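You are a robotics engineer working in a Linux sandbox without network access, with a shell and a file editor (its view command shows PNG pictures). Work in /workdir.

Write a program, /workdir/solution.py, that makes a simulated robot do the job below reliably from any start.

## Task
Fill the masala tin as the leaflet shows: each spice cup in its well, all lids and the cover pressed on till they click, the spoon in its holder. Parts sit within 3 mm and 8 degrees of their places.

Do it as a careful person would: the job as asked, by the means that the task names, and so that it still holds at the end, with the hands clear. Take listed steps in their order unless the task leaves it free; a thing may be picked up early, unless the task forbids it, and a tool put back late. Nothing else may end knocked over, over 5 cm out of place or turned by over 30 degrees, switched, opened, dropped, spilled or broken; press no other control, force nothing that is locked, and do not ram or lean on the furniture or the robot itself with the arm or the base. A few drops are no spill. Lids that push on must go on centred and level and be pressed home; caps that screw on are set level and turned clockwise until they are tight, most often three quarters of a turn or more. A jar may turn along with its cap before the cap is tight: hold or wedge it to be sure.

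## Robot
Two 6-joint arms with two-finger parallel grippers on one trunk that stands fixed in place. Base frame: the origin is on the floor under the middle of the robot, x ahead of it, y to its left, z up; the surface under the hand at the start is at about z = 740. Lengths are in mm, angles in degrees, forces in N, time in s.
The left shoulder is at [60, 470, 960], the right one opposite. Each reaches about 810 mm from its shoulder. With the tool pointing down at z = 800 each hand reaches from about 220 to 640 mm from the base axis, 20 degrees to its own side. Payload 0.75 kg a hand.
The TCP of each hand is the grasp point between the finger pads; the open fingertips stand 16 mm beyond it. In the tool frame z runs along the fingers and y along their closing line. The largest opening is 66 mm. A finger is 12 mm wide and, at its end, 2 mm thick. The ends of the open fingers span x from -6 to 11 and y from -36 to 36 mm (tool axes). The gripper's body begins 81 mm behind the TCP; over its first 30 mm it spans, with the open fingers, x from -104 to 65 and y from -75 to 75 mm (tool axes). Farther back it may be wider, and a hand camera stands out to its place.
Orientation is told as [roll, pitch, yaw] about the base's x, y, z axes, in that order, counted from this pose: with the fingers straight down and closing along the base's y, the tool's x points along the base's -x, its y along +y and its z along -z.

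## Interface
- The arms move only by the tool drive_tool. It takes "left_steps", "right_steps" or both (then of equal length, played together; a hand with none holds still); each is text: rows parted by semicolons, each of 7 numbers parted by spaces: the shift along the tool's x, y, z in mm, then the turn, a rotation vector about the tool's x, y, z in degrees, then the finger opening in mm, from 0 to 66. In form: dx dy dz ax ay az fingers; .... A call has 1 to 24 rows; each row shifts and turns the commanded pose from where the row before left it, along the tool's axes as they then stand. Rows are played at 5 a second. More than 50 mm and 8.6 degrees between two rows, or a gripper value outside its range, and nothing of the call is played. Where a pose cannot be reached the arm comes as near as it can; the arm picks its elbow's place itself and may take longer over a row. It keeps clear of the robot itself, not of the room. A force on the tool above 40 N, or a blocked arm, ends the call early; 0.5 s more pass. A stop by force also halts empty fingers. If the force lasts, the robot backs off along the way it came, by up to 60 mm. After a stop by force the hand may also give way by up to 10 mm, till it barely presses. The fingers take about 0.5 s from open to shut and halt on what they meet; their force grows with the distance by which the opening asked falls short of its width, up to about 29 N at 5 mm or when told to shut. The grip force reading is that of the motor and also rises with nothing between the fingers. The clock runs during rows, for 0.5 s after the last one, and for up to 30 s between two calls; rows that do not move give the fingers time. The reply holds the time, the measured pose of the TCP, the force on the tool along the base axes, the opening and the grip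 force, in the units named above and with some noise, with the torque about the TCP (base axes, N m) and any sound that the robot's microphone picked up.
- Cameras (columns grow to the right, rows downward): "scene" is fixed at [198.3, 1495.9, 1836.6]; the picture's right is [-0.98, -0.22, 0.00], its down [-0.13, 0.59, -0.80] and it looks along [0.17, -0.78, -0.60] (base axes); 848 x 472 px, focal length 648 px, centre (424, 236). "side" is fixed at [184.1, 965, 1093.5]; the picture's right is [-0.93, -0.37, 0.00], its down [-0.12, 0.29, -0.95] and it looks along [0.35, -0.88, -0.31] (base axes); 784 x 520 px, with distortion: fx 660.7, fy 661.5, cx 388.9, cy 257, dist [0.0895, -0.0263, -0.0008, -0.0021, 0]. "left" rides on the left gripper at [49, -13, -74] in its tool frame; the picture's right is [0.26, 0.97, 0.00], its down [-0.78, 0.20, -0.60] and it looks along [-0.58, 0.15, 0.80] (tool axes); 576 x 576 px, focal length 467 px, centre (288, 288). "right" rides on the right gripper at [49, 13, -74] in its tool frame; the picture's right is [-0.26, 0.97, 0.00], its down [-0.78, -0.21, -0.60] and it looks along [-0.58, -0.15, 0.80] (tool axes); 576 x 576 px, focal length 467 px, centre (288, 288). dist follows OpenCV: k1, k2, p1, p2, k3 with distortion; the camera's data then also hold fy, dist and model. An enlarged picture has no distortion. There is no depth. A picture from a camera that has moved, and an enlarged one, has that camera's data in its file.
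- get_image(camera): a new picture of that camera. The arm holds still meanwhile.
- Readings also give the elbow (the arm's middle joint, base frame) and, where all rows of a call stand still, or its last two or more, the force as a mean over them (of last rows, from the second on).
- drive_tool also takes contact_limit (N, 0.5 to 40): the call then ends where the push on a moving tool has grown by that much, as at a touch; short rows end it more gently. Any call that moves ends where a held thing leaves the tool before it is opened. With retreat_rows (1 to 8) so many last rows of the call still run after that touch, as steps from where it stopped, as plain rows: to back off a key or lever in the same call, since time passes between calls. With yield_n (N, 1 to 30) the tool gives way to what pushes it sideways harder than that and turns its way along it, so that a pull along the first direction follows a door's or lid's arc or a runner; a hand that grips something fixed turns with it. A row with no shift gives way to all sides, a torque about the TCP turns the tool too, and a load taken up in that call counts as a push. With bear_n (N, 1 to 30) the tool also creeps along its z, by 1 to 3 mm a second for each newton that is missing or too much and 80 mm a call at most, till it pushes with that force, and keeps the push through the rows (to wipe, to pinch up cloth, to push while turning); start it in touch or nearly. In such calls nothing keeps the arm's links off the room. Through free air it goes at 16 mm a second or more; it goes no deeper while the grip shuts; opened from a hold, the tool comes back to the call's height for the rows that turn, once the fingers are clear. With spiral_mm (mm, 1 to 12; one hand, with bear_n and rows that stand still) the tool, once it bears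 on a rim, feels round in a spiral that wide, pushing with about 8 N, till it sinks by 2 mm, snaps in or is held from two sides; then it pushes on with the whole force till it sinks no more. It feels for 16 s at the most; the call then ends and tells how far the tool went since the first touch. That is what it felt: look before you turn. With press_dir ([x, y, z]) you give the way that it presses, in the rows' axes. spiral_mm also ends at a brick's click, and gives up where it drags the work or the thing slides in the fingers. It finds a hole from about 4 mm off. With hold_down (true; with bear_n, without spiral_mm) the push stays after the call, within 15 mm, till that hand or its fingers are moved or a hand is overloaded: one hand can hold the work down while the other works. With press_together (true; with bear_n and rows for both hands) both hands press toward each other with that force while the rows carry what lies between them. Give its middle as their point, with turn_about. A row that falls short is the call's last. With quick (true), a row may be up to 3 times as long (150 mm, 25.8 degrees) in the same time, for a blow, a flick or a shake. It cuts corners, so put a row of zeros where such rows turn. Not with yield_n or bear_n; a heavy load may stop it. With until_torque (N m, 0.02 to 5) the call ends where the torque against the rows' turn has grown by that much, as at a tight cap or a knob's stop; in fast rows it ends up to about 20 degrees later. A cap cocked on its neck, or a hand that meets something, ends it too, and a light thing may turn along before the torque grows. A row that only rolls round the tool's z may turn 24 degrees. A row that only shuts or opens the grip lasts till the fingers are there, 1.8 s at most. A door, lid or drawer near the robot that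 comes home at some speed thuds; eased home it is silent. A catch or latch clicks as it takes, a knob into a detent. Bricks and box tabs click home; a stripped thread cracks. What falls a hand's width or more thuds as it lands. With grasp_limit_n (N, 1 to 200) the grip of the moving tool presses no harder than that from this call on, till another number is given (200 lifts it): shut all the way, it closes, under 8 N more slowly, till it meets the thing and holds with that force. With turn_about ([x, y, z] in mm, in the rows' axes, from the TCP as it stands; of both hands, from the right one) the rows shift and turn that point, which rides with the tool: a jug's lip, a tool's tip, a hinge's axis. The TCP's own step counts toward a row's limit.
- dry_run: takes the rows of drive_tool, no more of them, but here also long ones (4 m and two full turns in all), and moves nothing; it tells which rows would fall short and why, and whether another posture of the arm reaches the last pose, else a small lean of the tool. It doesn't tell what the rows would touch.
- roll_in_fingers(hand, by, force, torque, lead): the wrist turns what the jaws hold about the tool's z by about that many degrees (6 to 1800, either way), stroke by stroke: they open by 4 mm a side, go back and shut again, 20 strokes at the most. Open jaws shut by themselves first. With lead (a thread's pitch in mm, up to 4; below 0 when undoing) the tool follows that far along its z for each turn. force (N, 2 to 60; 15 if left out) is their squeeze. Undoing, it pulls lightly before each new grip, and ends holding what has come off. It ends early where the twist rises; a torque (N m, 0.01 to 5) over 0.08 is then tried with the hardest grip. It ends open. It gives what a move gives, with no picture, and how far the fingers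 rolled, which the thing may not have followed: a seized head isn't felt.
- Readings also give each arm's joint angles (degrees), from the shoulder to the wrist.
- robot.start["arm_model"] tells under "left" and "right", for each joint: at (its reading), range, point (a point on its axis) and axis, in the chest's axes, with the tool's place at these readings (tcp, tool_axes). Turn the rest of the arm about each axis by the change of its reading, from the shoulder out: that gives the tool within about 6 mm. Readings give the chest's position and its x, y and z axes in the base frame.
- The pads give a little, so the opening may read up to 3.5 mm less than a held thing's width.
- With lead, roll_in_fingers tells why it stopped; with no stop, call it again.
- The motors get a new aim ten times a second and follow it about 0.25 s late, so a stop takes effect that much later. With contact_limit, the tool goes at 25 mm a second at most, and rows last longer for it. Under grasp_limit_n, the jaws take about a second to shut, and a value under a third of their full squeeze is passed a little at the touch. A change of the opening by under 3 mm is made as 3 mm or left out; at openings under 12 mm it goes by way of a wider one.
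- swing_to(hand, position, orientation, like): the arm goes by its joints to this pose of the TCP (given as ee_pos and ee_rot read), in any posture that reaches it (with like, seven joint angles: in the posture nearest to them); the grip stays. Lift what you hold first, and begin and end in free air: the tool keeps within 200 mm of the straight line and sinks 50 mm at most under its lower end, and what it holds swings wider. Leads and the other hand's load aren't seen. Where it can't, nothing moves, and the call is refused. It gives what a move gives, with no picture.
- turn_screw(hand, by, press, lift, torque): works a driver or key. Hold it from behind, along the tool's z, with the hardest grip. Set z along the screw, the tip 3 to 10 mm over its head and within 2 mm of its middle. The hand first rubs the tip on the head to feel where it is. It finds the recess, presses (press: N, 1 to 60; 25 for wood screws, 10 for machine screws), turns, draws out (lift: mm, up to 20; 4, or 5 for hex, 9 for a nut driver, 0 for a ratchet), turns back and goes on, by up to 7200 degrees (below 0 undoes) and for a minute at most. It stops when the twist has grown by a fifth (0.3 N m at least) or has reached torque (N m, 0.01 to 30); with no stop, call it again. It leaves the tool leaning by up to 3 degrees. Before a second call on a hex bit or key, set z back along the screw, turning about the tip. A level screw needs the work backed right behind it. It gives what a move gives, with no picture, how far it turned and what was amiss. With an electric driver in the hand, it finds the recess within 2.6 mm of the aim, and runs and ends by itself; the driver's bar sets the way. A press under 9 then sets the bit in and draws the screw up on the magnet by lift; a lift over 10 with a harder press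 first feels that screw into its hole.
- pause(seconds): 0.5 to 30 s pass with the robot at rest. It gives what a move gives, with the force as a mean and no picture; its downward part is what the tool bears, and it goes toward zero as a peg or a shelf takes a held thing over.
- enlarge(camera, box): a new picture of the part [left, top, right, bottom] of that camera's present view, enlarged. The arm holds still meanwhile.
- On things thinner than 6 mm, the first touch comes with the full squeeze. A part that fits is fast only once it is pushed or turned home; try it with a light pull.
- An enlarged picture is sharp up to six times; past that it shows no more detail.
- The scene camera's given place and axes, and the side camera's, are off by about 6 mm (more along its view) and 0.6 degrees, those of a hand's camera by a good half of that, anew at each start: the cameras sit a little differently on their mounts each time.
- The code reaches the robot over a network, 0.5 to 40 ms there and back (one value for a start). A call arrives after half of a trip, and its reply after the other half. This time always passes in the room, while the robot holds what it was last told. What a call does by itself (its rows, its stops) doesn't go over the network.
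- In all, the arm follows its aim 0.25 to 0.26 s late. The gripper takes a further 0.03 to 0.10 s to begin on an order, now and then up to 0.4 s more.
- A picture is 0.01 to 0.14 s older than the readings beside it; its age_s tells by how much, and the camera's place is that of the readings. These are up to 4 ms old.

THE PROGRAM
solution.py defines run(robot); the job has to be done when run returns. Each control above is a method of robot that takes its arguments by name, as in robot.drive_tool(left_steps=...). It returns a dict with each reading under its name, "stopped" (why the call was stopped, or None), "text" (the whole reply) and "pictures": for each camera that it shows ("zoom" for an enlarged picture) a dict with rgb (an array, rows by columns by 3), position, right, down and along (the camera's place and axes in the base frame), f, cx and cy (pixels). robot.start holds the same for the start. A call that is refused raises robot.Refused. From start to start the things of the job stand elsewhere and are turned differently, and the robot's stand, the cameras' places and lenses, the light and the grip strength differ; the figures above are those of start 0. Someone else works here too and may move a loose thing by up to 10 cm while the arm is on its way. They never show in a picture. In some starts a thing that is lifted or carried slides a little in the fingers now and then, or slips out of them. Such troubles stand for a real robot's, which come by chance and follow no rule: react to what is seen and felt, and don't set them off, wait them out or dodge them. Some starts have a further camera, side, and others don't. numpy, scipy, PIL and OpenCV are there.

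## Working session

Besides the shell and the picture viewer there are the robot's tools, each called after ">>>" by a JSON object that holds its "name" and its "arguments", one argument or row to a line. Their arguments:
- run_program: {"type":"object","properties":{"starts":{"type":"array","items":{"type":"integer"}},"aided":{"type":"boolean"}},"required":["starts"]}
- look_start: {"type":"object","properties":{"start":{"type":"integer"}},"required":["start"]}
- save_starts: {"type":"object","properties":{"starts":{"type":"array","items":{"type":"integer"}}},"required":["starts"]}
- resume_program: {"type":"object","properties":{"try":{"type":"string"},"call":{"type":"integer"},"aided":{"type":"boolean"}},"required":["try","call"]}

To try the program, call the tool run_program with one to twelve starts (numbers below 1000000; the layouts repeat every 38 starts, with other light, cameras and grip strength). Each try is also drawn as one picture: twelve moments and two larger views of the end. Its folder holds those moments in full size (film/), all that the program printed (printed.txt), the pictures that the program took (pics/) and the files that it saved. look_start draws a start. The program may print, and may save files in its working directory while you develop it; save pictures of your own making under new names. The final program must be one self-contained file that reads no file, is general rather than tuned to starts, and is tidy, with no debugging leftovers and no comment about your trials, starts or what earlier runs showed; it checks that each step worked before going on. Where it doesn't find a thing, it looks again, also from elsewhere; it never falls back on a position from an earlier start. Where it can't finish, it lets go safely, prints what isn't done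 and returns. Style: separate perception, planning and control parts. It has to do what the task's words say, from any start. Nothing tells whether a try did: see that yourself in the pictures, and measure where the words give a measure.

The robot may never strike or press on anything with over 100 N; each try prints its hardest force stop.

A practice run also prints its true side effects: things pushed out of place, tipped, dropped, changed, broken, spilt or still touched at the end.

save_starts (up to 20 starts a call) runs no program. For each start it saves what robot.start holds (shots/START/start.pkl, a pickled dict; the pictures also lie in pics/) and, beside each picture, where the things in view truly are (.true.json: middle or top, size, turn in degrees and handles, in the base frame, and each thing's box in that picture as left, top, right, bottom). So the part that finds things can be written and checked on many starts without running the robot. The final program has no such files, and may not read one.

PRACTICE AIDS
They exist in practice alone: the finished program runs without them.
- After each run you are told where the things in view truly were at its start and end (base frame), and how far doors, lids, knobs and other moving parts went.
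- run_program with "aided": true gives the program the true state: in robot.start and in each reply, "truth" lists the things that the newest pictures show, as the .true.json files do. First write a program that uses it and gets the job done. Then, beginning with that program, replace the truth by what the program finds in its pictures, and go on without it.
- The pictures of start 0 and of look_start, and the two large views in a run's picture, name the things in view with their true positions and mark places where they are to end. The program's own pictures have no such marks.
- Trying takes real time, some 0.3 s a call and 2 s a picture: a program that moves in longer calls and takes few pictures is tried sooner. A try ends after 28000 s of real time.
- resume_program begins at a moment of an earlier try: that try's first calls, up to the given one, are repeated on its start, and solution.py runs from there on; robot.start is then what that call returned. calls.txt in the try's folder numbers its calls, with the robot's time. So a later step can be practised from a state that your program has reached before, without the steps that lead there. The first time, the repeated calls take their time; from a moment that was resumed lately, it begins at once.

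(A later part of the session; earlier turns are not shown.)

```bash
cd /workdir && cat src/24_calibration.py src/26_scene.py src/30_planning.py
```

```text
# ---- Calibration

class Calibration:
    """Learns the arms' corrections from how their cameras see their own fingers and the standing tin."""

    EXPECTED = np.array([6, 6, 5, 0.4, 0.4, 0.5, 0.7, 1.2, 1.2, 2.5, 2.5, 2.5, 4, 4, 4, 0.4, 0.4, 0.4])

    def __init__(self, models):
        self.models = models
        self.records = []

    def add(self, view, seen, stand):
        """Sightings with the same stand show the tin in one and the same place; None stands for the fingers."""
        relative = inverse(view.pose) @ seen.pose
        least = np.repeat([0.35 * max(1, norm(at(relative)) / 280) ** 3, 0.12], 3)
        doubt = np.linalg.inv(4 * seen.information + 1e-6 * np.eye(6)) + np.diag(least ** 2)
        self.records.append((self.models.index(view.model), view.joints, stand, relative,
                             np.linalg.cholesky(np.linalg.inv(doubt)).T))

    def add_fingers(self, views):
        views = [view.from_tool() for view in views]
        for view in views:
            view.open = np.pad(np.ones_like(view.open)[2:-2, 2:-2], 2)
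        seen = fit(lambda eye: finger_outline(views[0].width), views, np.eye(4), [3, 3, 4, 0.3, 0.3, 0.3], 200)
        note('fingers', views[0].model.side, round(seen.support, 2), at(seen.pose))  # DEV
        if seen.good(0.35):
            self.add(views[0], seen, None)

    def solve(self):
        stands = {stand: level(self.models[i].tool(joints) @ self.models[i].mount @ relative)
                  for i, joints, stand, relative, _ in self.records if stand is not None}
        size = 18 * len(self.models)

        def misses(x):
            corrections = x[:size].reshape(-1, 18)
            models = [ArmModel(model.side, model.camera_axes, c) for model, c in zip(self.models, corrections)]
            places = {stand: nudged(pose, [a, b, 0, 0, 0, c])
                      for (stand, pose), (a, b, c) in zip(stands.items(), x[size:].reshape(-1, 3))}
            errors = list(corrections / self.EXPECTED)
            for i, joints, stand, relative, weight in self.records:
                expected = np.eye(4) if stand is None else inverse(models[i].tool(joints)) @ places[stand]
                step = inverse(models[i].mount @ relative) @ expected
                axes = step[:3, :3] @ about_z(-60 * round(heading(step[:3, 0]) / 60))
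                error = weight @ np.r_[at(step), turn_vector(axes)]
                errors.append(error / (1 + error @ error / 25) ** 0.3)
            return np.concatenate(errors)

        start = np.concatenate([model.correction for model in self.models] + [np.zeros(3 * len(stands))])
        result = least_squares(misses, start, xtol=1e-3, max_nfev=15)
        for model, correction in zip(self.models, result.x[:size].reshape(-1, 18)):
            model.correct(correction)
        note('calibration', result.x[:size].round(1), norm(result.fun[size:].reshape(-1, 6), axis=1).round(1))  # DEV


# ---- The scene

class Scene:
    """Where the things are, what is bare table, and what else stands up from it."""

    def __init__(self):
        self.tin, self.cover, self.spoon = Tin(), Cover(), Spoon()
        self.cups = {well: Cup(spice) for spice, well in LEAFLET}
        self.lids = [Lid() for _ in LEAFLET]
        self.groups = [list(self.cups.values()), self.lids, [self.cover], [self.spoon]]
        self.brass = np.zeros(6)  # seen so far at each of the places where the holder might be
        self.edge = np.inf  # x of the table's near edge
        self.room = np.zeros(GRID.shape[:2])
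        self.easel = np.empty((0, 5))

    def known(self, but=()):
        things = itertools.chain([self.tin], *self.groups)
        return [thing for thing in things if thing.pose is not None and thing not in but]

    def under(self, seat):
        return [cup for cup in self.cups.values() if cup.pose is not None and apart(cup.pose, seat) < 10]

    def find(self, things, views):
        """Looks all over some views for things of one kind. Tells whether all were found."""
        first, found = things[0], []
        sightings = [(view, first.sight(view, spot)) for view in views for spot in first.spots(view)]
        for thing in things:
            taken = [other for other in self.known(but=things) + found if type(other) is type(thing)]
            if thing.name == 'rock salt cup':  # an empty steel well looks just like it
                taken.append(self.tin)
            options = {}
            for view, seen in sightings:
                if seen and all(apart(seen.pose, other.pose) > other.radius + 8 for other in taken):
                    unlikeness = thing.unlikeness(view, seen.pose)
                    if unlikeness < 1:
                        options[seen] = seen.score - 0.2 * unlikeness - gap(view.pose, seen.pose)[0] / 2500
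            if options:
                thing.pose = max(options, key=options.get).pose
                found.append(thing)
            note('  find', thing.name, len(options), options and at(thing.pose).round())  # DEV
        return len(found) == len(things)

    def locate(self, thing, view):
        """Brings a thing's pose up to date from a view. Tells whether the view shows it."""
        seen = thing.sight(view, at(thing.pose))
        note('  locate', thing.name, seen and (round(seen.support, 2), at(seen.pose), round(tilt(seen.pose), 1)))  # DEV
        if seen and seen.support > thing.least_support + 0.08 and thing.unlikeness(view, seen.pose) < 1:
            thing.pose = seen.pose
            return True
        return self.find([thing], [view])

    def track_tin(self, view, spread=(3, 3, 2, 0.5, 0.5, 1.5)):
        """Brings the tin's pose up to date from a view, and gives the sighting; None if the view doesn't show it."""
        tin = self.tin
        seen = fit(tin.outline, [view], level(tin.pose), spread)
        note('  tin', round(seen.support, 2), round(seen.share, 2), at(seen.pose), round(heading(seen.pose[:3, 0]), 1), round(tilt(seen.pose), 1))  # DEV
        if not seen.good(0.48, 0.12):
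            sightings = [tin.sight(view, spot) for spot in [at(tin.pose), *tin.spots(view)]]
            seen = max(filter(None, sightings), key=lambda sighting: sighting.score, default=None)
            note('  tin again', seen and (round(seen.support, 2), round(seen.share, 2), at(seen.pose), round(heading(seen.pose[:3, 0]), 1)))  # DEV
            if not seen:
                return None
        if apart(seen.pose, tin.pose) > 25:
            self.brass[:] = 0
        turns = seen.pose @ spun(range(0, 360, 60))
        self.brass += [tin.brass_at_holder(view, pose) for pose in turns]
        best = np.argmax(self.brass) if self.holder_known() else 0
        self.brass = np.roll(self.brass, -best)
        tin.move(turns[best])
        return seen

    def holder_known(self):
        """The wells look the same every sixth of a turn; only the holder tells the tin's turn."""
        return self.brass.max() > 0.6 + 2 * np.sort(self.brass)[-2]

    def map_table(self, views):
        """Tells bare wood from the mats, the floor and the leaflet on its easel."""
        in_view, seen, wood, paper = np.zeros((4, *GRID.shape[:2]))
        for model in {view.model for view in views}:
            tints, masks = [], []
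            for view in (copy.copy(view) for view in views if view.model is model):
                in_view += view.from_above(TABLE)[1]
                for thing in self.known():
                    view.hide(at(thing.pose, lathe(*((thing.radius + 5, z) for z in (-thing.below, thing.above)))))
                view.hide(at(self.tin.pose, Tin.holder + lathe((14, 0), (14, -36))))
                colours, shown = view.from_above(TABLE)
                tints.append(np.log(colours + 3) @ np.float32([[1, 0, 1 / 3], [-1, -1, 1 / 3], [0, 1, 1 / 3]]))
                masks.append(shown)
            tints, masks = np.array(tints), np.array(masks)
            warm = masks & (tints[..., 0] - tints[..., 1] > 0.35)
            red, blue, light = np.moveaxis(tints - np.median(tints[warm], 0), -1, 0)
            seen += masks.sum(0)
            wood += np.sum(masks & (red - blue > -0.2) & (red - blue < 0.4) & (light > -0.9), 0)
            paper += np.sum(masks & (red - blue < -0.3) & (red > -0.4) & (light > 0), 0)
        blocked = cv2.morphologyEx(np.uint8((in_view == 0) | (wood < 0.5 * seen)), cv2.MORPH_OPEN, np.ones((4, 4)))
        edge = np.argmax(blocked[:, np.abs(GRID[0, :, 1]) < 550].mean(1) < 0.25)
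        self.edge = GRID[edge, 0, 0]
        blocked[:edge + 8] = 0
        self.room = cv2.distanceTransform(np.pad(1 - blocked[1:-1, 1:-1], 1), cv2.DIST_L2, 0) * CELL
        leaflet = np.uint8((paper > 0.5 * seen) & (wood == 0) & (GRID[..., 0] > self.tin.pose[0, 3]))
        leaflet = cv2.morphologyEx(leaflet, cv2.MORPH_CLOSE, np.ones((25, 25)))
        leaflet = cv2.morphologyEx(leaflet, cv2.MORPH_OPEN, np.ones((9, 75)))
        heights = np.minimum(1.3 * CELL * np.cumsum(np.maximum.accumulate(leaflet, 0), 0), 240)[::12, ::12]
        self.easel = np.array([(x, y, -np.inf, 17, TABLE + height) for (x, y, _), height
                               in zip(GRID[::12, ::12][heights > 0], heights[heights > 0])]).reshape(-1, 5)

    def room_at(self, points, but=()):
        """How far places on the table are from the mats and from all else on it."""
        cells = np.clip(np.rint((points - GRID[0, 0])[..., :2] / CELL).astype(int), 0, np.subtract(self.room.shape, 1))
        rooms = [norm((points - at(thing.pose))[..., :2], axis=-1) - thing.radius - 8 for thing in self.known(but)]
        return np.min([self.room[cells[..., 0], cells[..., 1]], *rooms], 0)

    def columns(self, but=()):
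        """All that stands on the table as upright tubes: x, y, inner and outer radius, top."""
        rows = [(*at(self.tin.pose, Tin.holder)[:2], -np.inf, 8, TABLE + 36)]
        for thing in self.known(but):
            for inner, outer, height in thing.tubes:
                x, y, top = at(thing.pose, UP * height)
                rows.append((x, y, inner or -np.inf, outer, top + outer * np.sin(np.radians(tilt(thing.pose)))))
        return np.vstack([rows, self.easel])


def pose_in_hand(thing, view, held):
    """How a thing lies between the fingers now, given how it lay before; None if it isn't there."""
    view = view.from_tool()
    same = fit(thing.outline, [view], held, (0.1, 0.1, 0.1, 0.2, 0.2, 0), 6)
    slid = fit(thing.outline, [view], held, (2.5, 0.7, 2.5, 2, 6, 0), 200)
    slid = fit(thing.outline, [view], slid.pose, (1, 0.4, 1, 1, 3, 0), 30)
    note('  in hand', round(same.support, 2), round(slid.support, 2), round(slid.share, 2), at(held), at(slid.pose), turn_vector((inverse(held) @ slid.pose)[:3, :3]))  # DEV
    seen = slid if slid.support > same.support + 0.1 else same
    return seen.pose if seen.support > 0.3 else None


# =============================================================================
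# Planning
# =============================================================================

TRAVEL_HEIGHT = TABLE + 100  # above all things of the job
FINGERTIPS = np.array([2.5, 0.0, 16.0])


class Handling(NamedTuple):
    height: float  # of the grip, from the thing's origin
    bite: float  # how far the fingertips reach past the grip
    width: float  # the opening as it reads while the thing is held
    opening: float  # on the way to the grip
    release: float  # the opening that lets go
    squeeze: float  # N
    entry: float  # how far the thing sinks from the mouth of its seat
    drop: float  # how far above its seat it is let go
    press: float  # N at the most, until it clicks


HANDLING = {Cup: Handling(-5, 6, 53, 66, 58, 14, 12, 2, 0), Lid: Handling(10.8, 8, 13.5, 40, 26, 200, 6, 0, 28),
            Cover: Handling(16, 13, 23, 50, 45, 200, 12, 0, 32), Spoon: Handling(64, 8, 4, 34, 24, 200, 32, 6, 0)}


def hand_spheres(opening):
    """The hand as spheres in the tool's axes: x, y, z and radius."""
    finger = [(2.5 + side * (4 + flare * h), opening / 2 + 1 + back * h, 16 - h, 1)
              for h in (0, 5, 10, 18, 26, 34, 42) for side in (-1, 1) for flare, back in ((0.33, 0), (0.2, 0.47))]
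    half = np.array(finger + [(0, opening / 2 + 16, -60, 30), (0, 55, -104, 40), (0, 20, -104, 40), (45, 15, -88, 30)])
    return np.vstack([half, half * [1, -1, 1, 1], (-50, 0, -112, 32), (-84, 0, -112, 32), (0, 0, -150, 58),
                      (0, 0, -200, 58)])


def spheres_at(tools, spheres):
    return np.swapaxes(tools[..., :3, :3] @ spheres[:, :3].T + tools[..., :3, 3:], -1, -2)


def crowding(columns, tools, opening):
    """0 where the hand is well clear of the table and of some columns, and the more the nearer it comes."""
    spheres = hand_spheres(opening)
    x, y, z = np.moveaxis(spheres_at(tools, spheres), -1, 0)
    clear = z - TABLE - 2
    for column_x, column_y, inner, outer, top in columns:
        if x.min() - 160 < column_x < x.max() + 160 and y.min() - 160 < column_y < y.max() + 160:
            out = np.hypot(x - column_x, y - column_y)
            beside, over = np.maximum(out - outer, inner - out), z - top
            away = np.hypot(np.maximum(beside, 0), np.maximum(over, 0)) + np.minimum(np.maximum(beside, over), 0)
            clear = np.minimum(clear, away)
    least = np.min(clear - spheres[:, 3], -1)
    return (np.maximum(6 - least, 0) / 4) ** 2 + np.maximum(14 - least, 0) / 40


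def strain(model, tools):
    """How near tool poses come to the joints' limits and dead points: 0 when at ease, infinite when beyond."""
    q = model.joints(tools)
    room = np.minimum(q - [-60, -60, 22, -130, 16, -168], [110, 68, 165, 130, 123, 168] - q) / [5, 5, 16, 60, 25, 15]
    return np.where(np.all(room > 0, -1), np.sum(np.clip(1 - room, 0, 1) ** 2, -1), np.inf)


def effort(model, tools, joints):
    """The largest turn of a joint on the way to tool poses, in right angles."""
    return np.nan_to_num(np.abs(model.joints(tools) - joints), nan=1e3).max(-1) / 90


def awkwardness(arm, columns, tools, opening):
    """The cost of working at tool poses and of coming down to them."""
    model = arm.model
    costs = strain(model, tools) + strain(model, shifted(tools, UP * 90)) + 0.1 * effort(model, tools, arm.joints)
    within = np.isfinite(costs)
    if within.any():
        costs[within] += crowding(columns, tools[within], opening)
    return costs


class Grips:
    """The ways to hold a thing: the fingers close level across it, and the hand leans about their closing line."""

    def __init__(self, thing):
        self.thing, self.handling = thing, HANDLING[type(thing)]
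        self.round = not isinstance(thing, Spoon)
        if self.round:
            leans = np.arange(-48, 49, 4)
            sides, self.costs = 0 * leans, (leans / np.where(leans > 0, 40, 30)) ** 2
        else:  # flat on the bowl, with the camera low enough to see the handle
            leans, sides = np.array(list(itertools.product(range(-48, 9, 4), (0, 180)))).T
            self.costs = (leans / 50) ** 2
        pads = frame(UP * self.handling.bite - FINGERTIPS)
        self.tools = np.array([frame(UP * self.handling.height, about_z(side) @ about_y(lean) @ FINGERS_DOWN) @ pads
                               for lean, side in zip(leans, sides)])

    def picking(self, arm, scene):
        """For each grip: its cost where the thing lies, and the tool's pose. Shutting fingers turn the spoon."""
        spins = np.arange(0, 360, 6) if self.round else np.arange(-36, 37, 4)
        tools = (self.thing.pose @ spun(spins))[:, None] @ self.tools
        costs = awkwardness(arm, scene.columns(but=[self.thing]), tools, self.handling.opening) + self.costs
        if not self.round:
            costs += (spins[:, None] / 36) ** 2
        return costs.min(0), tools[costs.argmin(0), np.arange(len(self.tools))]

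    def placing(self, arm, scene, seat, held=None):
        """For each grip, or for the way the thing is held: the cost at a seat, and the turn on it."""
        spins = np.arange(-180, 180, 4)
        seats = shifted(seat, UP * self.handling.drop) @ spun(spins)
        tools = seats[:, None] @ (self.tools if held is None else inverse(held)[None])
        costs = awkwardness(arm, scene.columns(but=[self.thing, *scene.under(seat)]), tools, self.handling.release)
        if self.round:  # from the outer side the camera sees more of the tin
            costs -= tools[..., :2, 0] @ (at(seat) - at(scene.tin.pose))[:2].clip(-62, 62) / 400
        else:
            costs += np.minimum((spins / 4) ** 2, 8 + np.abs(spins) / 90)[:, None]
        return costs.min(0), spins[costs.argmin(0)]

    def best(self, arm, scene, seat):
        """The cost of bringing the thing to a seat with an arm, the tool's pose to grip it, and its pose in the hand."""
        costs, tools = self.picking(arm, scene)
        costs = costs + self.placing(arm, scene, seat)[0]
        i = np.argmin(costs)
        return costs[i], tools[i], inverse(self.tools[i])


def share_out(arms, scene, lids, seats):
    """For each seat the lid that suits it best, all in all."""
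    costs = np.full((len(seats), len(lids)), 1e3)
    for arm in arms:
        picking = np.array([Grips(lid).picking(arm, scene)[0] for lid in lids])
        placing = np.array([Grips(Lid()).placing(arm, scene, seat)[0] for seat in seats])
        costs = np.minimum(costs, np.min(placing[:, None] + picking, -1))
    note('lid costs', costs.round(1))  # DEV
    return {seat: lids[lid] for seat, lid in zip(*linear_sum_assignment(costs))}


def viewpoints(model, target, distances, pixel=(288, 200), focal=467.0):
    """Tool poses from which the hand's camera has a point at a pixel, and their lines of sight."""
    ray = model.mount[:3, :3] @ unit(np.r_[np.subtract(pixel, 288), focal])
    angles = list(itertools.product(range(-48, 49, 8), range(-24, 25, 12), range(0, 360, 15)))
    turns = np.tile(frame(target), (len(angles), 1, 1))
    turns[:, :3, :3] = Rotation.from_euler('yxz', angles, degrees=True).as_matrix() @ FINGERS_DOWN
    tools = np.vstack([turns @ frame(-at(model.mount) - ray * distance) for distance in distances])
    tools = tools[np.isfinite(strain(model, tools))]
    return tools, tools[:, :3, :3] @ ray


def lift_needed(scene, tools, spheres):
    """By how much tool poses have to be raised for the hand and its load to pass over everything."""
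    x, y, z = np.moveaxis(spheres_at(tools, spheres), -1, 0)
    needed = np.full(z.shape, TRAVEL_HEIGHT)
    for column_x, column_y, _, outer, top in scene.easel[scene.easel[:, 0] < x.max() + 100]:
        near = np.hypot(x - column_x, y - column_y) < outer + spheres[:, 3] + 10
        needed[near] = np.maximum(needed[near], top + 10)
    return np.max(needed + spheres[:, 3] - z, -1).clip(0)


def route(model, scene, start, goal, spheres, held=None):
    """Joint positions from one place to another: high enough, and with a held thing upright."""
    count = int(np.abs(goal - start).max() / 2) + 2
    tools = np.array([model.tool(start + (goal - start) * t) for t in np.linspace(0, 1, count + 1)])
    if held is not None:
        wrists = [at(tool, -UP * model.HAND) for tool in tools]
        tools = np.array([frame(wrist, swing((tool @ held)[:3, 2], UP) @ tool[:3, :3]) @ frame(UP * model.HAND)
                          for tool, wrist in zip(tools, wrists)])
    tools[:, 2, 3] += lift_needed(scene, tools, spheres)
    tools = np.array([model.tool(start), *tools, model.tool(goal)])
    joints = model.joints(tools)
    usable = np.isfinite(joints).all(1)
    tools, joints = tools[usable], np.clip(joints[usable], model.LOWEST + 1.5, model.HIGHEST - 1.5)
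    rows = np.cumsum([0] + [max(distance / 36, angle / 7.5) for distance, angle in map(gap, tools, tools[1:])])
    count = int(rows[-1]) + 1
    marks = np.r_[0.4, np.arange(1, count), count - 0.3, count] / count * rows[-1]
    return np.array([np.interp(marks, rows, column) for column in joints.T]).T


def better_place_for_tin(models, scene):
    """The spot, with a clear straight way to it, where the arms reach the tin best; None if it may stay."""
    here = at(scene.tin.pose)
    spots = np.vstack([here, GRID[::2, ::2][norm(GRID[::2, ::2, :2] - here[:2], axis=-1) < 300] + UP * TABLE])
    ways = here + np.linspace(0, 1, 16)[:, None, None] * (spots - here)
    holder = at(scene.tin.pose, Tin.holder) - here
    along = [scene.tin, *scene.tin.contents]
    room = np.minimum(scene.room_at(ways, but=along) - Tin.radius, scene.room_at(ways + holder, but=along) - 8)
    free = (spots[:, 0] > scene.edge + Tin.radius) & (room[-1] > 10) & np.all(room >= np.minimum(room[0] - 2, 10), 0)
    left, right = (model.distance(spots) for model in models)
    costs = np.hypot(np.maximum(left - 500, 0), np.maximum(right - 540, 0)) + 0.02 * norm(spots - here, axis=1)
    best = np.argmin(np.where(free, costs, np.inf))
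    note('tin place', here, spots[best], costs[0], costs[best], left[best], right[best])  # DEV
    return spots[best] if free[best] and costs[0] > costs[best] + 25 else None


def drag_poses(arm, scene, spot):
    """Cost, start and end of a stroke in which the narrow fingers pull the tin to a spot by its inner wall."""
    tin = scene.tin
    stroke = frame(at(tin.pose), about_z(heading(spot - at(tin.pose))))
    hands = [(abs(lean) / 15, about_z(side) @ about_y(lean) @ FINGERS_DOWN)
             for lean in range(-20, 21, 5) for side in (0, 180)]
    starts = np.array([stroke @ frame([72, 0, 48], axes) @ frame(-FINGERTIPS) for _, axes in hands])
    ends = shifted(starts, spot - at(tin.pose) + 14 * stroke[:3, 0])
    costs = [cost for cost, _ in hands] + awkwardness(arm, scene.columns(), starts, 14) + strain(arm.model, ends)
    i = np.argmin(costs)
    return costs[i], starts[i], ends[i]


def free_spot(arm, scene, thing, near):
    """A seat on the bare table, near a point, where an arm can lay what it holds; None if there is none."""
    spots = GRID[::8, ::8].reshape(-1, 3) + UP * (TABLE + thing.below)
    room = np.minimum(scene.room_at(spots, but=[thing]), spots[:, 0] - scene.edge) - thing.radius
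    spots = spots[(room > 22) & (arm.model.distance(spots) < 600)]
    for spot in spots[np.argsort(norm(spots - near, axis=1))][:200:3]:
        cost, spin = Grips(thing).placing(arm, scene, frame(spot), arm.held)
        if cost[0] < 1:
            return frame(spot, about_z(spin[0]))
    return None
```

```bash
cd /workdir && cat src/40_control.py dev/devtools.py dev/per.py dev/lib.py
```

```text
# =============================================================================
# Control
# =============================================================================


class Setback(Exception):
    """A step didn't work out; it may be tried again."""


class Arm:
    """Drives one arm in joint space, making up for the play that friction gives each joint."""

    STIFFNESS = np.array([2.2, 4.3, 4.3, 2.2, 2.2, 0.8])  # N m a degree

    def __init__(self, robot, side):
        self.robot, self.side = robot, side
        self.nominal = ArmModel(side)
        self.read(robot.start)
        tool, camera = self.nominal.tool(self.joints), camera_pose(robot.start['pictures'][side])
        self.nominal = ArmModel(side, tool[:3, :3].T @ camera[:3, :3])
        self.model = ArmModel(side, self.nominal.camera_axes)
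        self.picture_shift = at(tool @ self.nominal.mount) - at(camera)
        self.aim = self.joints.copy()
        self.bias = np.zeros(6)
        self.opening = 66.0
        self.load = self.held = None  # the thing in the fingers, and its pose in the tool's axes
        self.clicked = False

    def read(self, reply):
        self.reply = reply
        axes = Rotation.from_euler('xyz', reply[self.side + '_ee_rot'], degrees=True).as_matrix() @ FINGERS_DOWN
        self.joints = self.nominal.joints(frame(reply[self.side + '_ee_pos'], axes))
        self.width = reply[self.side + '_gripper_width']
        self.force = np.array(reply[self.side + '_wrist_force'])

    @property
    def tool(self):
        return self.model.tool(self.joints)

    def look(self):
        reply = self.robot.get_image(camera=self.side)
        picture = reply['pictures'][self.side]
        tool = shifted(camera_pose(picture), self.picture_shift) @ inverse(self.nominal.mount)
        view = View(picture, self.nominal.joints(tool), self.width, self.model)
        log_view(view, reply)  # DEV
        return view

    def play(self, aims, opening=None, **options):
        """Sends joint aims as rows."""
        if not np.isfinite(aims).all():
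            raise Setback('a pose is beyond reach')
        if opening is not None:
            self.opening = float(np.clip(opening, 0, 66))
        poses = [self.nominal.tool(self.aim)]
        for aim in aims:
            last, pose = poses[-1], self.nominal.tool(aim)
            distance, angle = gap(last, pose)
            count = int(max(distance / 49, angle / 8.5)) + 1
            poses += [blend(last, pose, (i + 1) / count) for i in range(count)]
        steps = [inverse(a) @ b for a, b in zip(poses, poses[1:])]
        rows = [' '.join('%.4f' % v for v in (*at(s), *turn_vector(s[:3, :3]), self.opening)) for s in steps]
        for first in range(0, len(rows), 24):
            reply = self.robot.drive_tool(**{self.side + '_steps': ';'.join(rows[first:first + 24])}, **options)
            self.read(reply)
            trace(self, aims[-1])  # DEV
            self.clicked |= bool(re.search('heard:.*(snap|click)', reply['text']))
            if reply['stopped']:
                self.aim, self.bias = self.joints.copy(), np.zeros(6)
                raise Setback('the %s arm was stopped: %s' % (self.side, reply['stopped']))
        self.aim = aims[-1]

    def lead(self, joints, way):
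        """How far the aim has to be ahead of joints that move the given way (-1 to 1)."""
        out = self.nominal.distance(at(self.nominal.tool(joints), [0, 0, -150]))
        rising = np.array([0.15, 0.33, 0.5, 0.18, 0.08, 0.15])
        falling = -np.array([0.15, max(0.6, 0.7 + (out - 305) / 240), 0.2, 0.15, 0.3, 0.2])
        return (rising + falling) / 2 + way * (rising - falling) / 2 + self.bias

    def follow(self, path, opening=None, free=True, **options):
        """Moves through joint positions. After a move in free air the leads are trimmed."""
        aims, last, way = [], self.joints, np.zeros(6)
        for joints in path:
            way = np.clip(0.5 * way + (joints - last) / 0.15, -1, 1)
            aims.append(joints + self.lead(joints, way))
            last = joints
        self.play(aims, opening, **options)
        if free:
            self.trim(0.4 * (path[-1] - self.joints))

    def trim(self, change):
        self.bias = np.clip(self.bias + change, -1.2, 1.2)

    def line(self, goal, step=15.0, **options):
        """Moves the tool straight to a pose, slowing down at the end."""
        start = self.tool
        distance, angle = gap(start, goal)
        count = int(max(distance / step, angle / 6)) + 1
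        parts = [*(np.arange(1, count) / count), 1 - 0.25 / count, 1]
        self.follow(self.model.joints(np.array([blend(start, goal, t) for t in parts])), **options)

    def jacobian(self, point):
        """Shift of a point of the tool and turn of the tool, for a degree of each joint."""
        tool, columns = self.tool, []
        for step in np.eye(6) * 0.1:
            moved = self.model.tool(self.joints + step)
            columns.append(np.r_[at(moved, point) - at(tool, point), turn_vector(moved[:3, :3] @ tool[:3, :3].T)] * 10)
        return np.array(columns).T

    def settle(self, goal, point=(0, 0, 16), within=(0.8, 0.8, 1.5), tries=8):
        """Brings a point of the tool to its place at the goal, moving as few joints as will do."""
        scale = np.r_[within, 1.2, 1.2, 2.5]
        for _ in range(tries):
            tool = self.tool
            error = np.r_[at(goal, point) - at(tool, point), turn_vector(goal[:3, :3] @ tool[:3, :3].T)] / scale
            if max(norm(error[:2]), abs(error[2]), norm(error[3:])) < 1:
                return
            step = sparse_step(self.jacobian(point) / scale[:, None], error)
            before = self.joints
            aim = before + step + self.lead(before, np.sign(step))
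            self.play([(self.aim + 2 * aim) / 3, aim])
            self.trim(0.6 * (before + step - self.joints))

    def rise(self, height, **options):
        """Goes straight up, as far as the arm reaches."""
        goals = [shifted(self.tool, UP * height * part) for part in (1, 0.8, 0.6, 0.4, 0.2, 0)]
        self.line(next(goal for goal in goals if np.isfinite(self.model.joints(goal)).all()), **options)

    def fingers(self, opening, **options):
        self.play([self.aim], opening, **options)

    def press(self, most, point):
        """Pushes straight down, harder and harder, until something clicks; then eases off."""
        for force in np.linspace(8, most, 5):
            if not self.clicked:
                aim = self.leaning(-UP * force, point)
                self.play([(self.aim + aim) / 2, aim, aim])
        aim = self.leaning(np.zeros(3), point)
        self.play([(self.aim + aim) / 2, aim])

    def leaning(self, force, point=(0, 0, 16)):
        """The aim at which a point of the tool, held where it is, pushes with a force."""
        torque = np.degrees(self.jacobian(point)[:3].T @ force) / 1000
        return self.joints + torque / self.STIFFNESS + self.lead(self.joints, np.clip(torque, -1, 1))


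def sparse_step(jacobian, error, scatter=0.08):
    """The joint step that mends an error best, given that each joint that moves ends a little off."""
    best, least = None, np.inf
    for chosen in itertools.product((0, 1), repeat=6):
        used = jacobian * chosen
        step = np.linalg.solve(used.T @ used + 0.05 * np.eye(6), used.T @ error)
        cost = np.sum((used @ step - error) ** 2) + np.sum((used * scatter) ** 2) + 0.02 * sum(chosen)
        if any(chosen) and cost < least:
            best, least = step, cost
    return best


import pickle as _pk, time as _time
_T = open('trace.txt', 'w'); _SKIP = ('left', 'right', 'chest', 'clock')
np.set_printoptions(suppress=True, linewidth=250, precision=2)
def note(*a):
    print(*a, file=_T, flush=True)
def trace(arm, aim):
    r = arm.reply; extra = [l for l in r['text'].split('\n') if not l.startswith(_SKIP)]
    note('    %.1f' % r['clock'], arm.side[0], 'tip', at(arm.tool, [0, 0, 16]).round(1), 'lead', (aim - arm.joints).round(2), 'F', arm.force.round(0), 'w', arm.width, r[arm.side + '_gripper_force'], r['stopped'] or '', extra or '')
import sys as _sys
_V = open('views.pkl', 'wb'); _N = [0]; _TRUTH = [[]]
def log_view(view, reply):
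    f = _sys._getframe(2); tag = []
    while f and f.f_code.co_name != 'run' and len(tag) < 4: tag.append(f.f_code.co_name); f = f.f_back
    view.number = _N[0]; _N[0] += 1; _TRUTH[0] = reply.get('truth') or []
    _pk.dump(dict(tag=tag, side=view.model.side, q=view.joints, w=view.width, x=view.model.correction, axes=view.model.camera_axes, truth=reply.get('truth')), _V); _V.flush()
    note('  view', view.number, view.model.side[0], '<'.join(tag))
from lib import *
import glob,time
for f in sorted(glob.glob('/workdir/src/[123]*.py')): exec(compile(open(f).read(),f,'exec'))
AX={'left':turn([-31.16,-23.98,72.43]),'right':turn([-25.68,-33.36,100.8])}
X76=np.array([-4.54, 1.7, 1.2, -0.06, -0.05, 0.17, -0.38, 0.35, -0.35, 1.78, -0.89, -1.71, 3.34, -2.12, -5.63, -0.13, -0.21, -0.09])
def draw(view,shape=None,pose=None,im=None,k=1,col=(0,255,0),mask=False,gain=1):
    if im is None:
        im=np.clip(255*(view.rgb/255.)**(1/gain),0,255).astype('uint8')
        if mask: im[cv2.Canny(view.open*255,50,100)>0]=(255,0,255)
        im=cv2.resize(im,None,fx=k,fy=k,interpolation=cv2.INTER_CUBIC)
    if shape is not None:
        for u in view.project(at(pose,shape(at(inverse(pose)@view.pose))[:,:3])): cv2.circle(im,tuple(int(v) for v in np.clip(((u+.5)*k-.5)*16,-9e4,9e4)),16,col,-1,cv2.LINE_AA,4)
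    return im
def crop(im,view,p,half,k=1,size=300):
    u=(view.project(p)+.5)*k; h=view.focal*half/norm(p-at(view.pose))*k; s=size/2/h
    return cv2.warpAffine(im,np.array([[s,0,size/2-u[0]*s],[0,s,size/2-u[1]*s]]),(size,size),flags=cv2.INTER_LINEAR)
def label(im,t):
    cv2.putText(im,t,(3,14),0,.45,(0,0,0),3); cv2.putText(im,t,(3,14),0,.45,(255,255,0),1); return im
def find(T,n): return [t for t in T if n in t['name']]
def tinpose(T):
    t=find(T,'round')[0]; return frame(np.array(t['centre'])-about_z(t['yaw'])@[13,0,32],about_z(t['yaw']))
def refine(items,x0,sig,reaches=(8,4,2,1.5)):
    """items: list of (view, f) with f(x)->outline in world axes (fixed count)"""
    x0=np.array(x0,float); x=x0.copy(); sig=np.array(sig,float)
    for tol in reaches:
        M=[]
        for v,f in items:
            o=f(x); u=v.project(o[:,:3]); n=unit((v.project(o[:,:3]+.01*o[:,3:6])-u)[:,::-1]*[-1,1]); r=int(tol*2)+3
            pl,st=edges_across(v,u,n,o[:,6].astype(int),r); w=st[:,r]*v.shows(u)*(np.abs(pl[:,r])<tol*1.5)*(o[:,7] if o.shape[1]>7 else 1); M.append((u+n*pl[:,r,None],n,w))
        def res(x): return np.concatenate([np.sum((v.project(f(x)[:,:3])-e)*n,1)*w for (v,f),(e,n,w) in zip(items,M)]+[(x-x0)/sig*.3])
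        r=least_squares(res,x,loss='cauchy',f_scale=tol/2.5,max_nfev=12,diff_step=None); x=r.x
    w=np.concatenate([m[2] for m in M]); print('  matched %.2f rms %.2f'%((w>0).mean(),np.sqrt(np.sum(r.fun[:len(w)]**2)/np.sum(w**2))))
    return x
def world(o,pose): return np.c_[at(pose,o[:,:3]),o[:,3:6]@pose[:3,:3].T,o[:,6:]]
def eye_in(v,pose): return at(inverse(pose)@v.pose)
def note(*a): print(*a)
def runviews(run,final=True):
    d=glob.glob('/workdir/runs/'+run)[0]; f=open(d+'/views.pkl','rb'); R=[]
    while True:
        try: R.append(pickle.load(f))
        except Exception: break
    P=[p for p in sorted(glob.glob(d+'/pics/*.png'),key=lambda p:int(os.path.basename(p).split('_')[0])) if '/000_' not in p]; last={r['side']:r['x'] for r in R}
    class Lazy:
        rec=R
        def __len__(s): return len(R)
        def __getitem__(s,i):
            r=R[i]; v=View(dict(rgb=rd(P[i]),f=466.6,cx=288,cy=288),r['q'],r['w'],ArmModel(r['side'],r['axes'],last[r['side']] if final else r['x'])); v.truth=r['truth']; v.tag=r['tag']; v.number=i; return v
    return Lazy()
RUNS=[3,4,5,8,10,11,21,24,25,28,34,36]
def alltruth(V,idx=range(10)):
    out=[]
    for i in idx:
        for t in V.rec[i]['truth']:
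            if 'centre' in t and not any(o['name']==t['name'] and norm(np.subtract(o['centre'],t['centre']))<6 for o in out): out.append(t)
    return out
import json,pickle,numpy as np,cv2
def load(s): return pickle.load(open(f'/workdir/shots/{s}/start.pkl','rb'))
def truth(s):
    out=[]
    import os
    for c in ['scene','side','left','right']:
        p=f'/workdir/shots/{s}/pics/000_{c}.true.json'
        if not os.path.exists(p): continue
        for t in json.load(open(p))['things']:
            if not any(o['name']==t['name'] and o.get('centre')==t.get('centre') for o in out): out.append(t)
    return out
def save(name,rgb): cv2.imwrite('/workdir/dev/v/'+name,rgb[...,::-1] if rgb.ndim==3 else rgb)
def montage(ims,cols,size=None):
    if size: ims=[cv2.resize(i,size,interpolation=cv2.INTER_AREA) for i in ims]
    while len(ims)%cols: ims.append(np.zeros_like(ims[0]))
    return np.vstack([np.hstack(ims[i:i+cols]) for i in range(0,len(ims),cols)])
def proj(c,p):
    d=np.asarray(p,float)-c['position']; z=d@c['along']
    x=(d@c['right'])/z; y=(d@c['down'])/z
    if 'dist' in c:
        k1,k2,p1,p2,k3=c['dist']; r=x*x+y*y; k=1+k1*r+k2*r*r+k3*r**3
        x,y=x*k+2*p1*x*y+p2*(r+2*x*x), y*k+p1*(r+2*y*y)+2*p2*x*y
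    return np.stack([c['cx']+c['f']*x, c['cy']+c.get('fy',c['f'])*y],-1)
import glob
def pics(run,pat='*'): return [f for f in sorted(glob.glob(f'/workdir/runs/{run}*/pics/{pat}.png')) if '/000_' not in f]
def rd(f): return cv2.imread(f)[...,::-1].copy()
def ortho(c,z=745,x0=200,x1=900,y0=-650,y1=650,res=2.0):
    X,Y=np.meshgrid(np.arange(x1,x0,-res),np.arange(y1,y0,-res),indexing='ij')
    u=proj(c,np.stack([X,Y,X*0+z],-1)).astype('float32')
    return cv2.remap(c['rgb'],u[...,0],u[...,1],cv2.INTER_CUBIC)
np.set_printoptions(suppress=True,linewidth=200,precision=2)
def cam(f):
    c={k:(np.array(v) if isinstance(v,list) else v) for k,v in json.load(open(f[:-4]+'.json')).items()}; c['rgb']=rd(f); return c
def plane(c,o,a,b,ra,rb,res,grid=10,gain=1):
    A,B=np.meshgrid(np.arange(*ra,res),np.arange(*rb,res))
    u=proj(c,np.array(o)+A[...,None]*a+B[...,None]*b).astype('float32')-.5
    im=cv2.remap(c['rgb'],u[...,0],u[...,1],cv2.INTER_CUBIC); im=np.clip(im*float(gain),0,255).astype('uint8'); ov=im.copy()
    for v in np.arange(np.ceil(ra[0]/grid)*grid,ra[1],grid):
        x=int(round((v-ra[0])/res)); cv2.line(ov,(x,0),(x,9999),(0,255,255) if v else (255,0,0),1); cv2.putText(im,'%d'%v,(x+2,12),0,.35,(255,255,0))
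    for v in np.arange(np.ceil(rb[0]/grid)*grid,rb[1],grid):
        y=int(round((v-rb[0])/res)); cv2.line(ov,(0,y),(9999,y),(0,255,255) if v else (255,0,0),1); cv2.putText(im,'%d'%v,(2,y-2),0,.35,(255,255,0))
    return cv2.addWeighted(im,.75,ov,.25,0)
def plot(xs,ys,size=(330,300),title='',cols=None,line=False):
    W,H=size; im=np.full((H,W,3),255,'uint8'); xs=np.asarray(xs,float); ys=np.asarray(ys,float)
    x0,x1,y0,y1=xs.min(),xs.max(),ys.min(),ys.max(); x1+=1e-9; y1+=1e-9
    X=lambda v:int(20+(v-x0)/(x1-x0)*(W-40)); Y=lambda v:int(H-20-(v-y0)/(y1-y0)*(H-40))
    cv2.line(im,(X(0),0),(X(0),H),(200,200,200)); cv2.line(im,(0,Y(0)),(W,Y(0)),(200,200,200)); cv2.rectangle(im,(0,0),(W-1,H-1),(0,0,0))
    pal=[(255,0,0),(0,160,0),(0,0,255),(0,0,0),(255,0,255),(0,200,200)]
    for i,(a,b) in enumerate(zip(xs,ys)):
        cv2.circle(im,(X(a),Y(b)),2,pal[(cols[i] if cols is not None else 0)%6],-1)
        if line and i: cv2.line(im,(X(xs[i-1]),Y(ys[i-1])),(X(a),Y(b)),(150,150,150))
    cv2.putText(im,title,(30,12),0,.4,(0,0,0)); cv2.putText(im,'%.2f'%y1,(2,24),0,.35,(0,0,0)); cv2.putText(im,'%.2f'%y0,(2,H-22),0,.35,(0,0,0)); cv2.putText(im,'%.2f'%x0,(20,H-4),0,.35,(0,0,0)); cv2.putText(im,'%.2f'%x1,(W-45,H-4),0,.35,(0,0,0))
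    return im
import os
if os.path.exists("/workdir/dev/v/z.png"): os.remove("/workdir/dev/v/z.png")
```

```bash
cd /workdir && cat src/50_job.py
```

```text
# =============================================================================
# The job
# =============================================================================

SURVEY = np.array([(17, -14, 104, 0, 105, 0), (10, 15, 72, 0, 99, 0), (32, 15, 72, 0, 99, 0),
                   (55, 15, 72, 0, 99, 0), (55, -14, 104, 0, 105, 0)], float)
WIDER_SURVEY = np.array([(-8, -14, 104, 0, 105, 0), (-12, 20, 64, 0, 92, 0), (4, 20, 64, 0, 88, 0),
                         (22, 20, 64, 0, 88, 0), (44, 5, 82, 0, 100, 0), (36, -20, 108, 0, 112, 0)], float)
REST = SURVEY[0]


class Job:
    def __init__(self, robot):
        self.arms = [Arm(robot, 'left'), Arm(robot, 'right')]
        self.models = [arm.model for arm in self.arms]
        self.scene = Scene()
        self.tin = self.scene.tin
        self.calibration = Calibration(self.models)
        self.at_work = self.arms[0]
        self.stand = 0  # counts the places where the tin has stood
        self.clicked = set()

    # ---- Moving

    def travel(self, arm, joints, opening=None):
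        """Takes an arm through the free air; the other one makes room first."""
        if arm is not self.at_work:
            self.travel(self.at_work, REST)
            self.at_work = arm
        if not np.isfinite(joints).all():
            raise Setback('a pose is beyond reach')
        arm.follow(route(arm.model, self.scene, arm.joints, joints, self.spheres(arm), arm.held), opening)

    @staticmethod
    def spheres(arm):
        load = at(arm.held, arm.load.body[::4]) if arm.load else np.empty((0, 3))
        return np.vstack([hand_spheres(66), np.c_[load, np.zeros(len(load))]])

    def travel_over(self, arm, tool, opening=None):
        over = shifted(tool, UP * lift_needed(self.scene, tool, self.spheres(arm)))
        self.travel(arm, arm.model.joints(over), opening)

    def nearest_arm(self, point):
        return min(self.arms, key=lambda arm: arm.model.distance(point))

    # ---- Looking

    def look_at(self, arm, point, distances, slant=0.0, like=None, roll=None):
        """A picture of a point from a slant off the vertical, with the joints like some others or the hand so rolled."""
        tools, rays = viewpoints(arm.model, point, distances, (400, 110) if arm.load else (288, 200))
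        costs = (np.abs(np.degrees(np.arccos(-rays[:, 2])) - slant) / 30) ** 2 + 0.2 * strain(arm.model, tools)
        costs += lift_needed(self.scene, tools, self.spheres(arm)) + norm(tools[:, :3, 3] - point, axis=1) / 500
        if roll is None:
            costs += 0.4 * effort(arm.model, tools, arm.joints if like is None else like)
        else:
            costs += np.abs(arm.model.joints(tools)[:, 5] - roll) / 40
        if arm.load:
            costs += 200 * (1 - (tools @ arm.held)[:, 2, 2])
        if not len(tools):
            raise Setback('there is no place to look from')
        self.travel_over(arm, tools[np.argmin(costs)], None if arm.load else 66)
        return self.look_past_load(arm, arm.look())

    @staticmethod
    def look_past_load(arm, view):
        for part in arm.load.opaque if arm.load else ():
            view.hide(at(view.tool @ arm.held, part))
        return view

    def sweep(self, arm, postures):
        views = []
        for joints in postures:
            self.travel(arm, joints, 66)
            views.append(arm.look())
        return views

    def search(self, things, views=()):
        """Finds things of one kind in the views at hand, or else in new ones of the whole table."""
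        views = list(views)
        sweeps = itertools.product((WIDER_SURVEY, SURVEY) if views else (SURVEY, WIDER_SURVEY), self.arms)
        while not self.scene.find(things, views):
            postures, arm = next(sweeps, (None, None))
            if arm is None:
                raise Setback('the %s was not found' % things[0].name)
            if not arm.load:
                views += self.sweep(arm, postures)

    def inspect(self, arm, thing, like=None):
        """Takes a close look at a thing; if it isn't there, looks round for it."""
        slant = 45 if isinstance(thing, Spoon) else 20
        close = (230, 280) if isinstance(thing, Cover) else (170, 200, 240, 300)
        for distances, roll in ((close, None), ((330, 380), 0), ((330, 380), 100)):
            view = self.look_at(arm, at(thing.pose, UP * thing.above / 2), distances, slant, like, roll)
            if self.scene.locate(thing, view):
                return view
        self.search([thing])
        raise Setback('the %s had been moved' % thing.name)

    def find_tin(self, arm):
        """Makes sure of the tin's place and of its turn."""
        for roll in (None, 60, -60):
            if self.scene.track_tin(self.look_at(arm, at(self.tin.pose, UP * 40), (300, 350), roll=roll)):
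                return self.find_holder(arm)
        self.search([self.tin])
        self.scene.brass[:] = 0
        raise Setback('the tin had been moved')

    def find_holder(self, arm):
        for angle in (0, 120, 240, 60, 180, 300):
            if self.scene.holder_known():
                return
            self.scene.track_tin(self.look_at(arm, at(self.tin.pose, UP * 40) + 60 * towards(angle), (240, 290)))
        raise Setback('the spoon holder was not found')

    def calibrate(self, arm, rolls):
        """Views the tin with the hand rolled several ways, to learn where hand and camera truly are."""
        for roll in rolls:
            before = self.tin.pose
            view = self.look_at(arm, at(before, UP * 40), (230, 280, 330), roll=roll)
            seen = self.scene.track_tin(view, Tin.spread)
            if seen and seen.share > 0.3:
                self.stand += apart(seen.pose, before) > 25
                self.calibration.add(view, seen, self.stand)
                self.refit([view], self.tin.pose)

    def refit(self, views, tin):
        """Solves the calibration anew, and sets the tin where the first of the views then shows it."""
        relative = inverse(views[0].pose) @ tin
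        self.calibration.solve()
        for view in views:
            view.place()
        self.tin.move(level(views[0].pose @ relative))

    def survey(self):
        left, right = self.arms
        views = self.sweep(right, SURVEY[::-1]) + self.sweep(left, SURVEY)
        for model in self.models:
            self.calibration.add_fingers([view for view in views if view.model is model])
        self.search([self.tin], views)
        for view in sorted(views, key=lambda view: -apart(view.pose, self.tin.pose)):
            seen = next(filter(None, (self.tin.sight(view, spot) for spot in self.tin.spots(view))), None)
            if seen:
                self.calibration.add(view, seen, self.stand)
                self.refit([view, *views], seen.pose)
        self.calibrate(self.nearest_arm(at(self.tin.pose)), (-100, 0, 100))
        for view in views:
            view.place()
        for group in self.scene.groups:
            self.search(group, views)
        self.scene.map_table(views)
        self.bring_tin_near()
        for arm in (right, left):
            self.calibrate(arm, (-140, -70, 0, 70, 140))
        self.find_holder(left)

    # ---- Handling

    def bring_tin_near(self):
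        """Slides the tin to where both hands reach into it."""
        spot = better_place_for_tin(self.models, self.scene)
        if spot is None or any(isinstance(thing, Lid) for thing in self.tin.contents):
            return
        arm = min(self.arms, key=lambda arm: drag_poses(arm, self.scene, spot)[0])
        cost, start, end = drag_poses(arm, self.scene, spot)
        if not np.isfinite(cost):
            return
        before = self.tin.pose
        self.travel_over(arm, start, 66)
        arm.line(shifted(start, UP * 28))
        if not self.scene.track_tin(arm.look()) or apart(before, self.tin.pose) > 8:
            self.find_tin(arm)
            return self.bring_tin_near()
        arm.fingers(14)
        arm.line(start)
        arm.line(end, step=8, free=False)
        self.tin.move(shifted(self.tin.pose, spot - at(before)))
        self.stand += 1
        arm.line(blend(end, start, 12 / apart(end, start)))
        self.scene.brass[:] = 0
        self.find_tin(arm)

    def pick(self, arm, thing, seat):
        grips = Grips(thing)
        handling = grips.handling
        cost, tool, held = grips.best(arm, self.scene, seat)
        note('pick', thing.name, arm.side, round(cost, 2), arm.model.joints(tool), 'lean', round(np.degrees(np.arcsin(held[0, 2]))))  # DEV
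        if cost > 20:
            raise Setback('there is no way to grip the %s' % thing.name)
        thing.pose, twist = tool @ held, inverse(tool @ held) @ thing.pose
        ahead = frame(UP * (thing.above - handling.height + handling.bite + 10)) @ inverse(held)
        self.travel_over(arm, tool, handling.opening)
        arm.line(thing.pose @ ahead)
        seen = fit(thing.outline, [arm.look()], thing.pose @ twist, (2.5, 2.5, 2, 1.5, 1.5, 0))
        note('  before grip', round(seen.support, 2), round(seen.share, 2), at(seen.pose) - at(thing.pose), round(tilt(seen.pose), 1))  # DEV
        if not seen.good(0.42, 0.2):
            raise Setback('the %s is no longer under the hand' % thing.name)
        thing.pose = seen.pose
        aligned = seen.pose @ inverse(twist)
        arm.settle(aligned @ ahead, within=(1.5, 1.5, 4))
        arm.line(aligned @ inverse(held), step=6)
        arm.settle(aligned @ inverse(held), within=(1.3, 1.3, 1.3), tries=3)
        arm.fingers(0, grasp_limit_n=handling.squeeze)
        arm.load, arm.held = thing, held
        self.check_width(arm)
        arm.rise(25, step=6, free=False)
        self.tin.contents.pop(thing, None)
        thing.lifted()
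        arm.rise(25)
        self.check_load(arm)

    @staticmethod
    def gripping(arm):
        width = HANDLING[type(arm.load)].width
        return abs(arm.width - width) < 2.5 + width / 15

    def check_width(self, arm):
        if not self.gripping(arm):
            raise Setback('the fingers do not hold the %s' % arm.load.name)

    def check_load(self, arm):
        """Sees how the load lies in the fingers; gives the view."""
        self.check_width(arm)
        view = arm.look()
        held = pose_in_hand(arm.load, view, arm.held)
        if held is not None:
            arm.held = held
        arm.load.pose = arm.tool @ arm.held
        return self.look_past_load(arm, view)

    def hover(self, arm, seat, height, within):
        """Holds the load at a height over its seat, by what the camera shows of both."""
        for _ in range(4):
            before = self.tin.pose
            if not self.scene.track_tin(self.check_load(arm)) or apart(before, self.tin.pose) > 12:
                raise Setback('the tin is not where it was')
            goal = self.tin.pose @ shifted(seat, UP * height) @ inverse(arm.held)
            foot = at(arm.held, -UP * arm.load.below)
            off = at(goal, foot) - at(arm.tool, foot)
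            note('  hover', height, off, round(gap(goal, arm.tool)[1], 1))  # DEV
            if norm(off) > 6:
                arm.line(goal, step=10)
                continue
            arm.settle(goal, foot, (within, within, 2))
            if norm(off) < 3:
                return

    def set_down(self, arm, seat):
        thing = arm.load
        handling = HANDLING[type(thing)]
        cost, spin = Grips(thing).placing(arm, self.scene, self.tin.pose @ seat, arm.held)
        note('place', thing.name, cost, spin)  # DEV
        if cost[0] > 20:
            raise Setback('the hand cannot bring the %s to its seat' % thing.name)
        seat = seat @ spun(spin)[0]
        self.travel_over(arm, self.tin.pose @ seat @ inverse(arm.held))
        self.hover(arm, seat, handling.entry + 5, 0.6)
        goal = self.tin.pose @ shifted(seat, UP * handling.drop) @ inverse(arm.held)
        arm.clicked = False
        arm.line(goal, step=3, free=False)
        note('  lowered', at(arm.tool @ arm.held) - at(goal @ arm.held), arm.force)  # DEV
        arm.look()  # DEV
        if handling.press:
            arm.press(handling.press, at(arm.held))
            if arm.clicked:
                self.clicked.add(thing)
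        self.let_go(arm)

    @staticmethod
    def let_go(arm):
        thing = arm.load
        thing.pose = arm.tool @ arm.held
        arm.load = arm.held = None
        arm.fingers(HANDLING[type(thing)].release)
        arm.rise(30, step=8)

    def lay_aside(self, arm):
        seat = free_spot(arm, self.scene, arm.load, at(arm.model.tool(REST)))
        if seat is None:
            raise Setback('there is no room to lay the %s down' % arm.load.name)
        goal = shifted(seat, UP) @ inverse(arm.held)
        self.travel_over(arm, goal)
        arm.line(goal, step=8, free=False)
        self.let_go(arm)

    def confirm(self, thing, seat, view):
        """Tells whether a thing that has just been located in a view sits in its seat, and notes it if so."""
        if apart(thing.pose, self.tin.pose @ seat) > 15 or not self.scene.track_tin(view):
            return False
        inside = inverse(self.tin.pose) @ thing.pose
        distance, angle = gap(inside, seat)
        note('confirm', thing.name, at(inside) - at(seat), round(tilt(inside), 1), round(angle, 1), thing in self.clicked)  # DEV
        if distance > 3 or (angle if isinstance(thing, Spoon) else tilt(inside)) > 6:
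            return False
        if HANDLING[type(thing)].press and thing not in self.clicked:
            return False
        self.tin.contents[thing] = frame([*inside[:2, 3], seat[2, 3]])
        return True

    def choose_arm(self, thing, seat):
        """The better arm to bring a thing to its seat, and its joints at the grip."""
        plans = {arm: Grips(thing).best(arm, self.scene, self.tin.pose @ seat) for arm in self.arms}
        arm = min(plans, key=lambda arm: plans[arm][0])
        if np.isfinite(plans[arm][0]):
            return arm, arm.model.joints(plans[arm][1])
        return self.nearest_arm(at(thing.pose)), None

    def try_to_install(self, thing, seat):
        arm = self.at_work
        if arm.load:
            self.find_tin(arm)
        else:
            self.bring_tin_near()
            arm, joints = self.choose_arm(thing, seat)
            if self.confirm(thing, seat, self.inspect(arm, thing, joints)):
                return
            self.pick(arm, thing, self.tin.pose @ seat)
        self.set_down(arm, seat)
        thing.seated()
        thing.pose = self.tin.pose @ seat
        if not self.confirm(thing, seat, self.inspect(arm, thing)):
            raise Setback('the %s is not home' % thing.name)

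    def recover(self):
        arm = self.at_work
        if arm.load and not self.gripping(arm):
            thing = arm.load
            self.let_go(arm)
            thing.pose = shifted(level(thing.pose), UP * (thing.below + 4))

    def persist(self, step, *arguments, tries=5):
        """Repeats a step until it works."""
        for left in reversed(range(tries)):
            try:
                self.recover()
                return step(*arguments)
            except Setback as setback:
                note('SETBACK', setback)  # DEV
                print('setback:', setback)  # DEV
                if not left:
                    raise

    def install(self, thing, well=0):
        note('=====', thing.name, well)  # DEV
        self.persist(self.try_to_install, thing, self.tin.seat(thing, well))

    def fill(self):
        scene = self.scene
        self.persist(self.survey, tries=2)
        for well, cup in scene.cups.items():
            self.install(cup, well)
        self.persist(self.bring_tin_near)
        seats = [self.tin.pose @ self.tin.seat(Lid(), well) for well in range(len(Tin.wells))]
        lids = share_out(self.arms, scene, scene.lids, seats)
        for well in scene.cups:
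            self.install(lids[well], well)
        self.install(scene.cover)
        self.install(scene.spoon)

    def withdraw(self):
        if self.at_work.load:
            self.lay_aside(self.at_work)
        self.travel(self.at_work, REST, 66)

    def undone(self):
        return [thing.name for group in self.scene.groups for thing in group if thing not in self.tin.contents]


def run(robot):
    job = Job(robot)
    for step in (job.fill, lambda: job.persist(job.withdraw)):
        try:
            step()
        except (Setback, robot.Refused) as trouble:
            print('Giving up:', trouble)
    print('Not done: ' + ', '.join(job.undone()) if job.undone() else 'The tin is filled and closed.')
```

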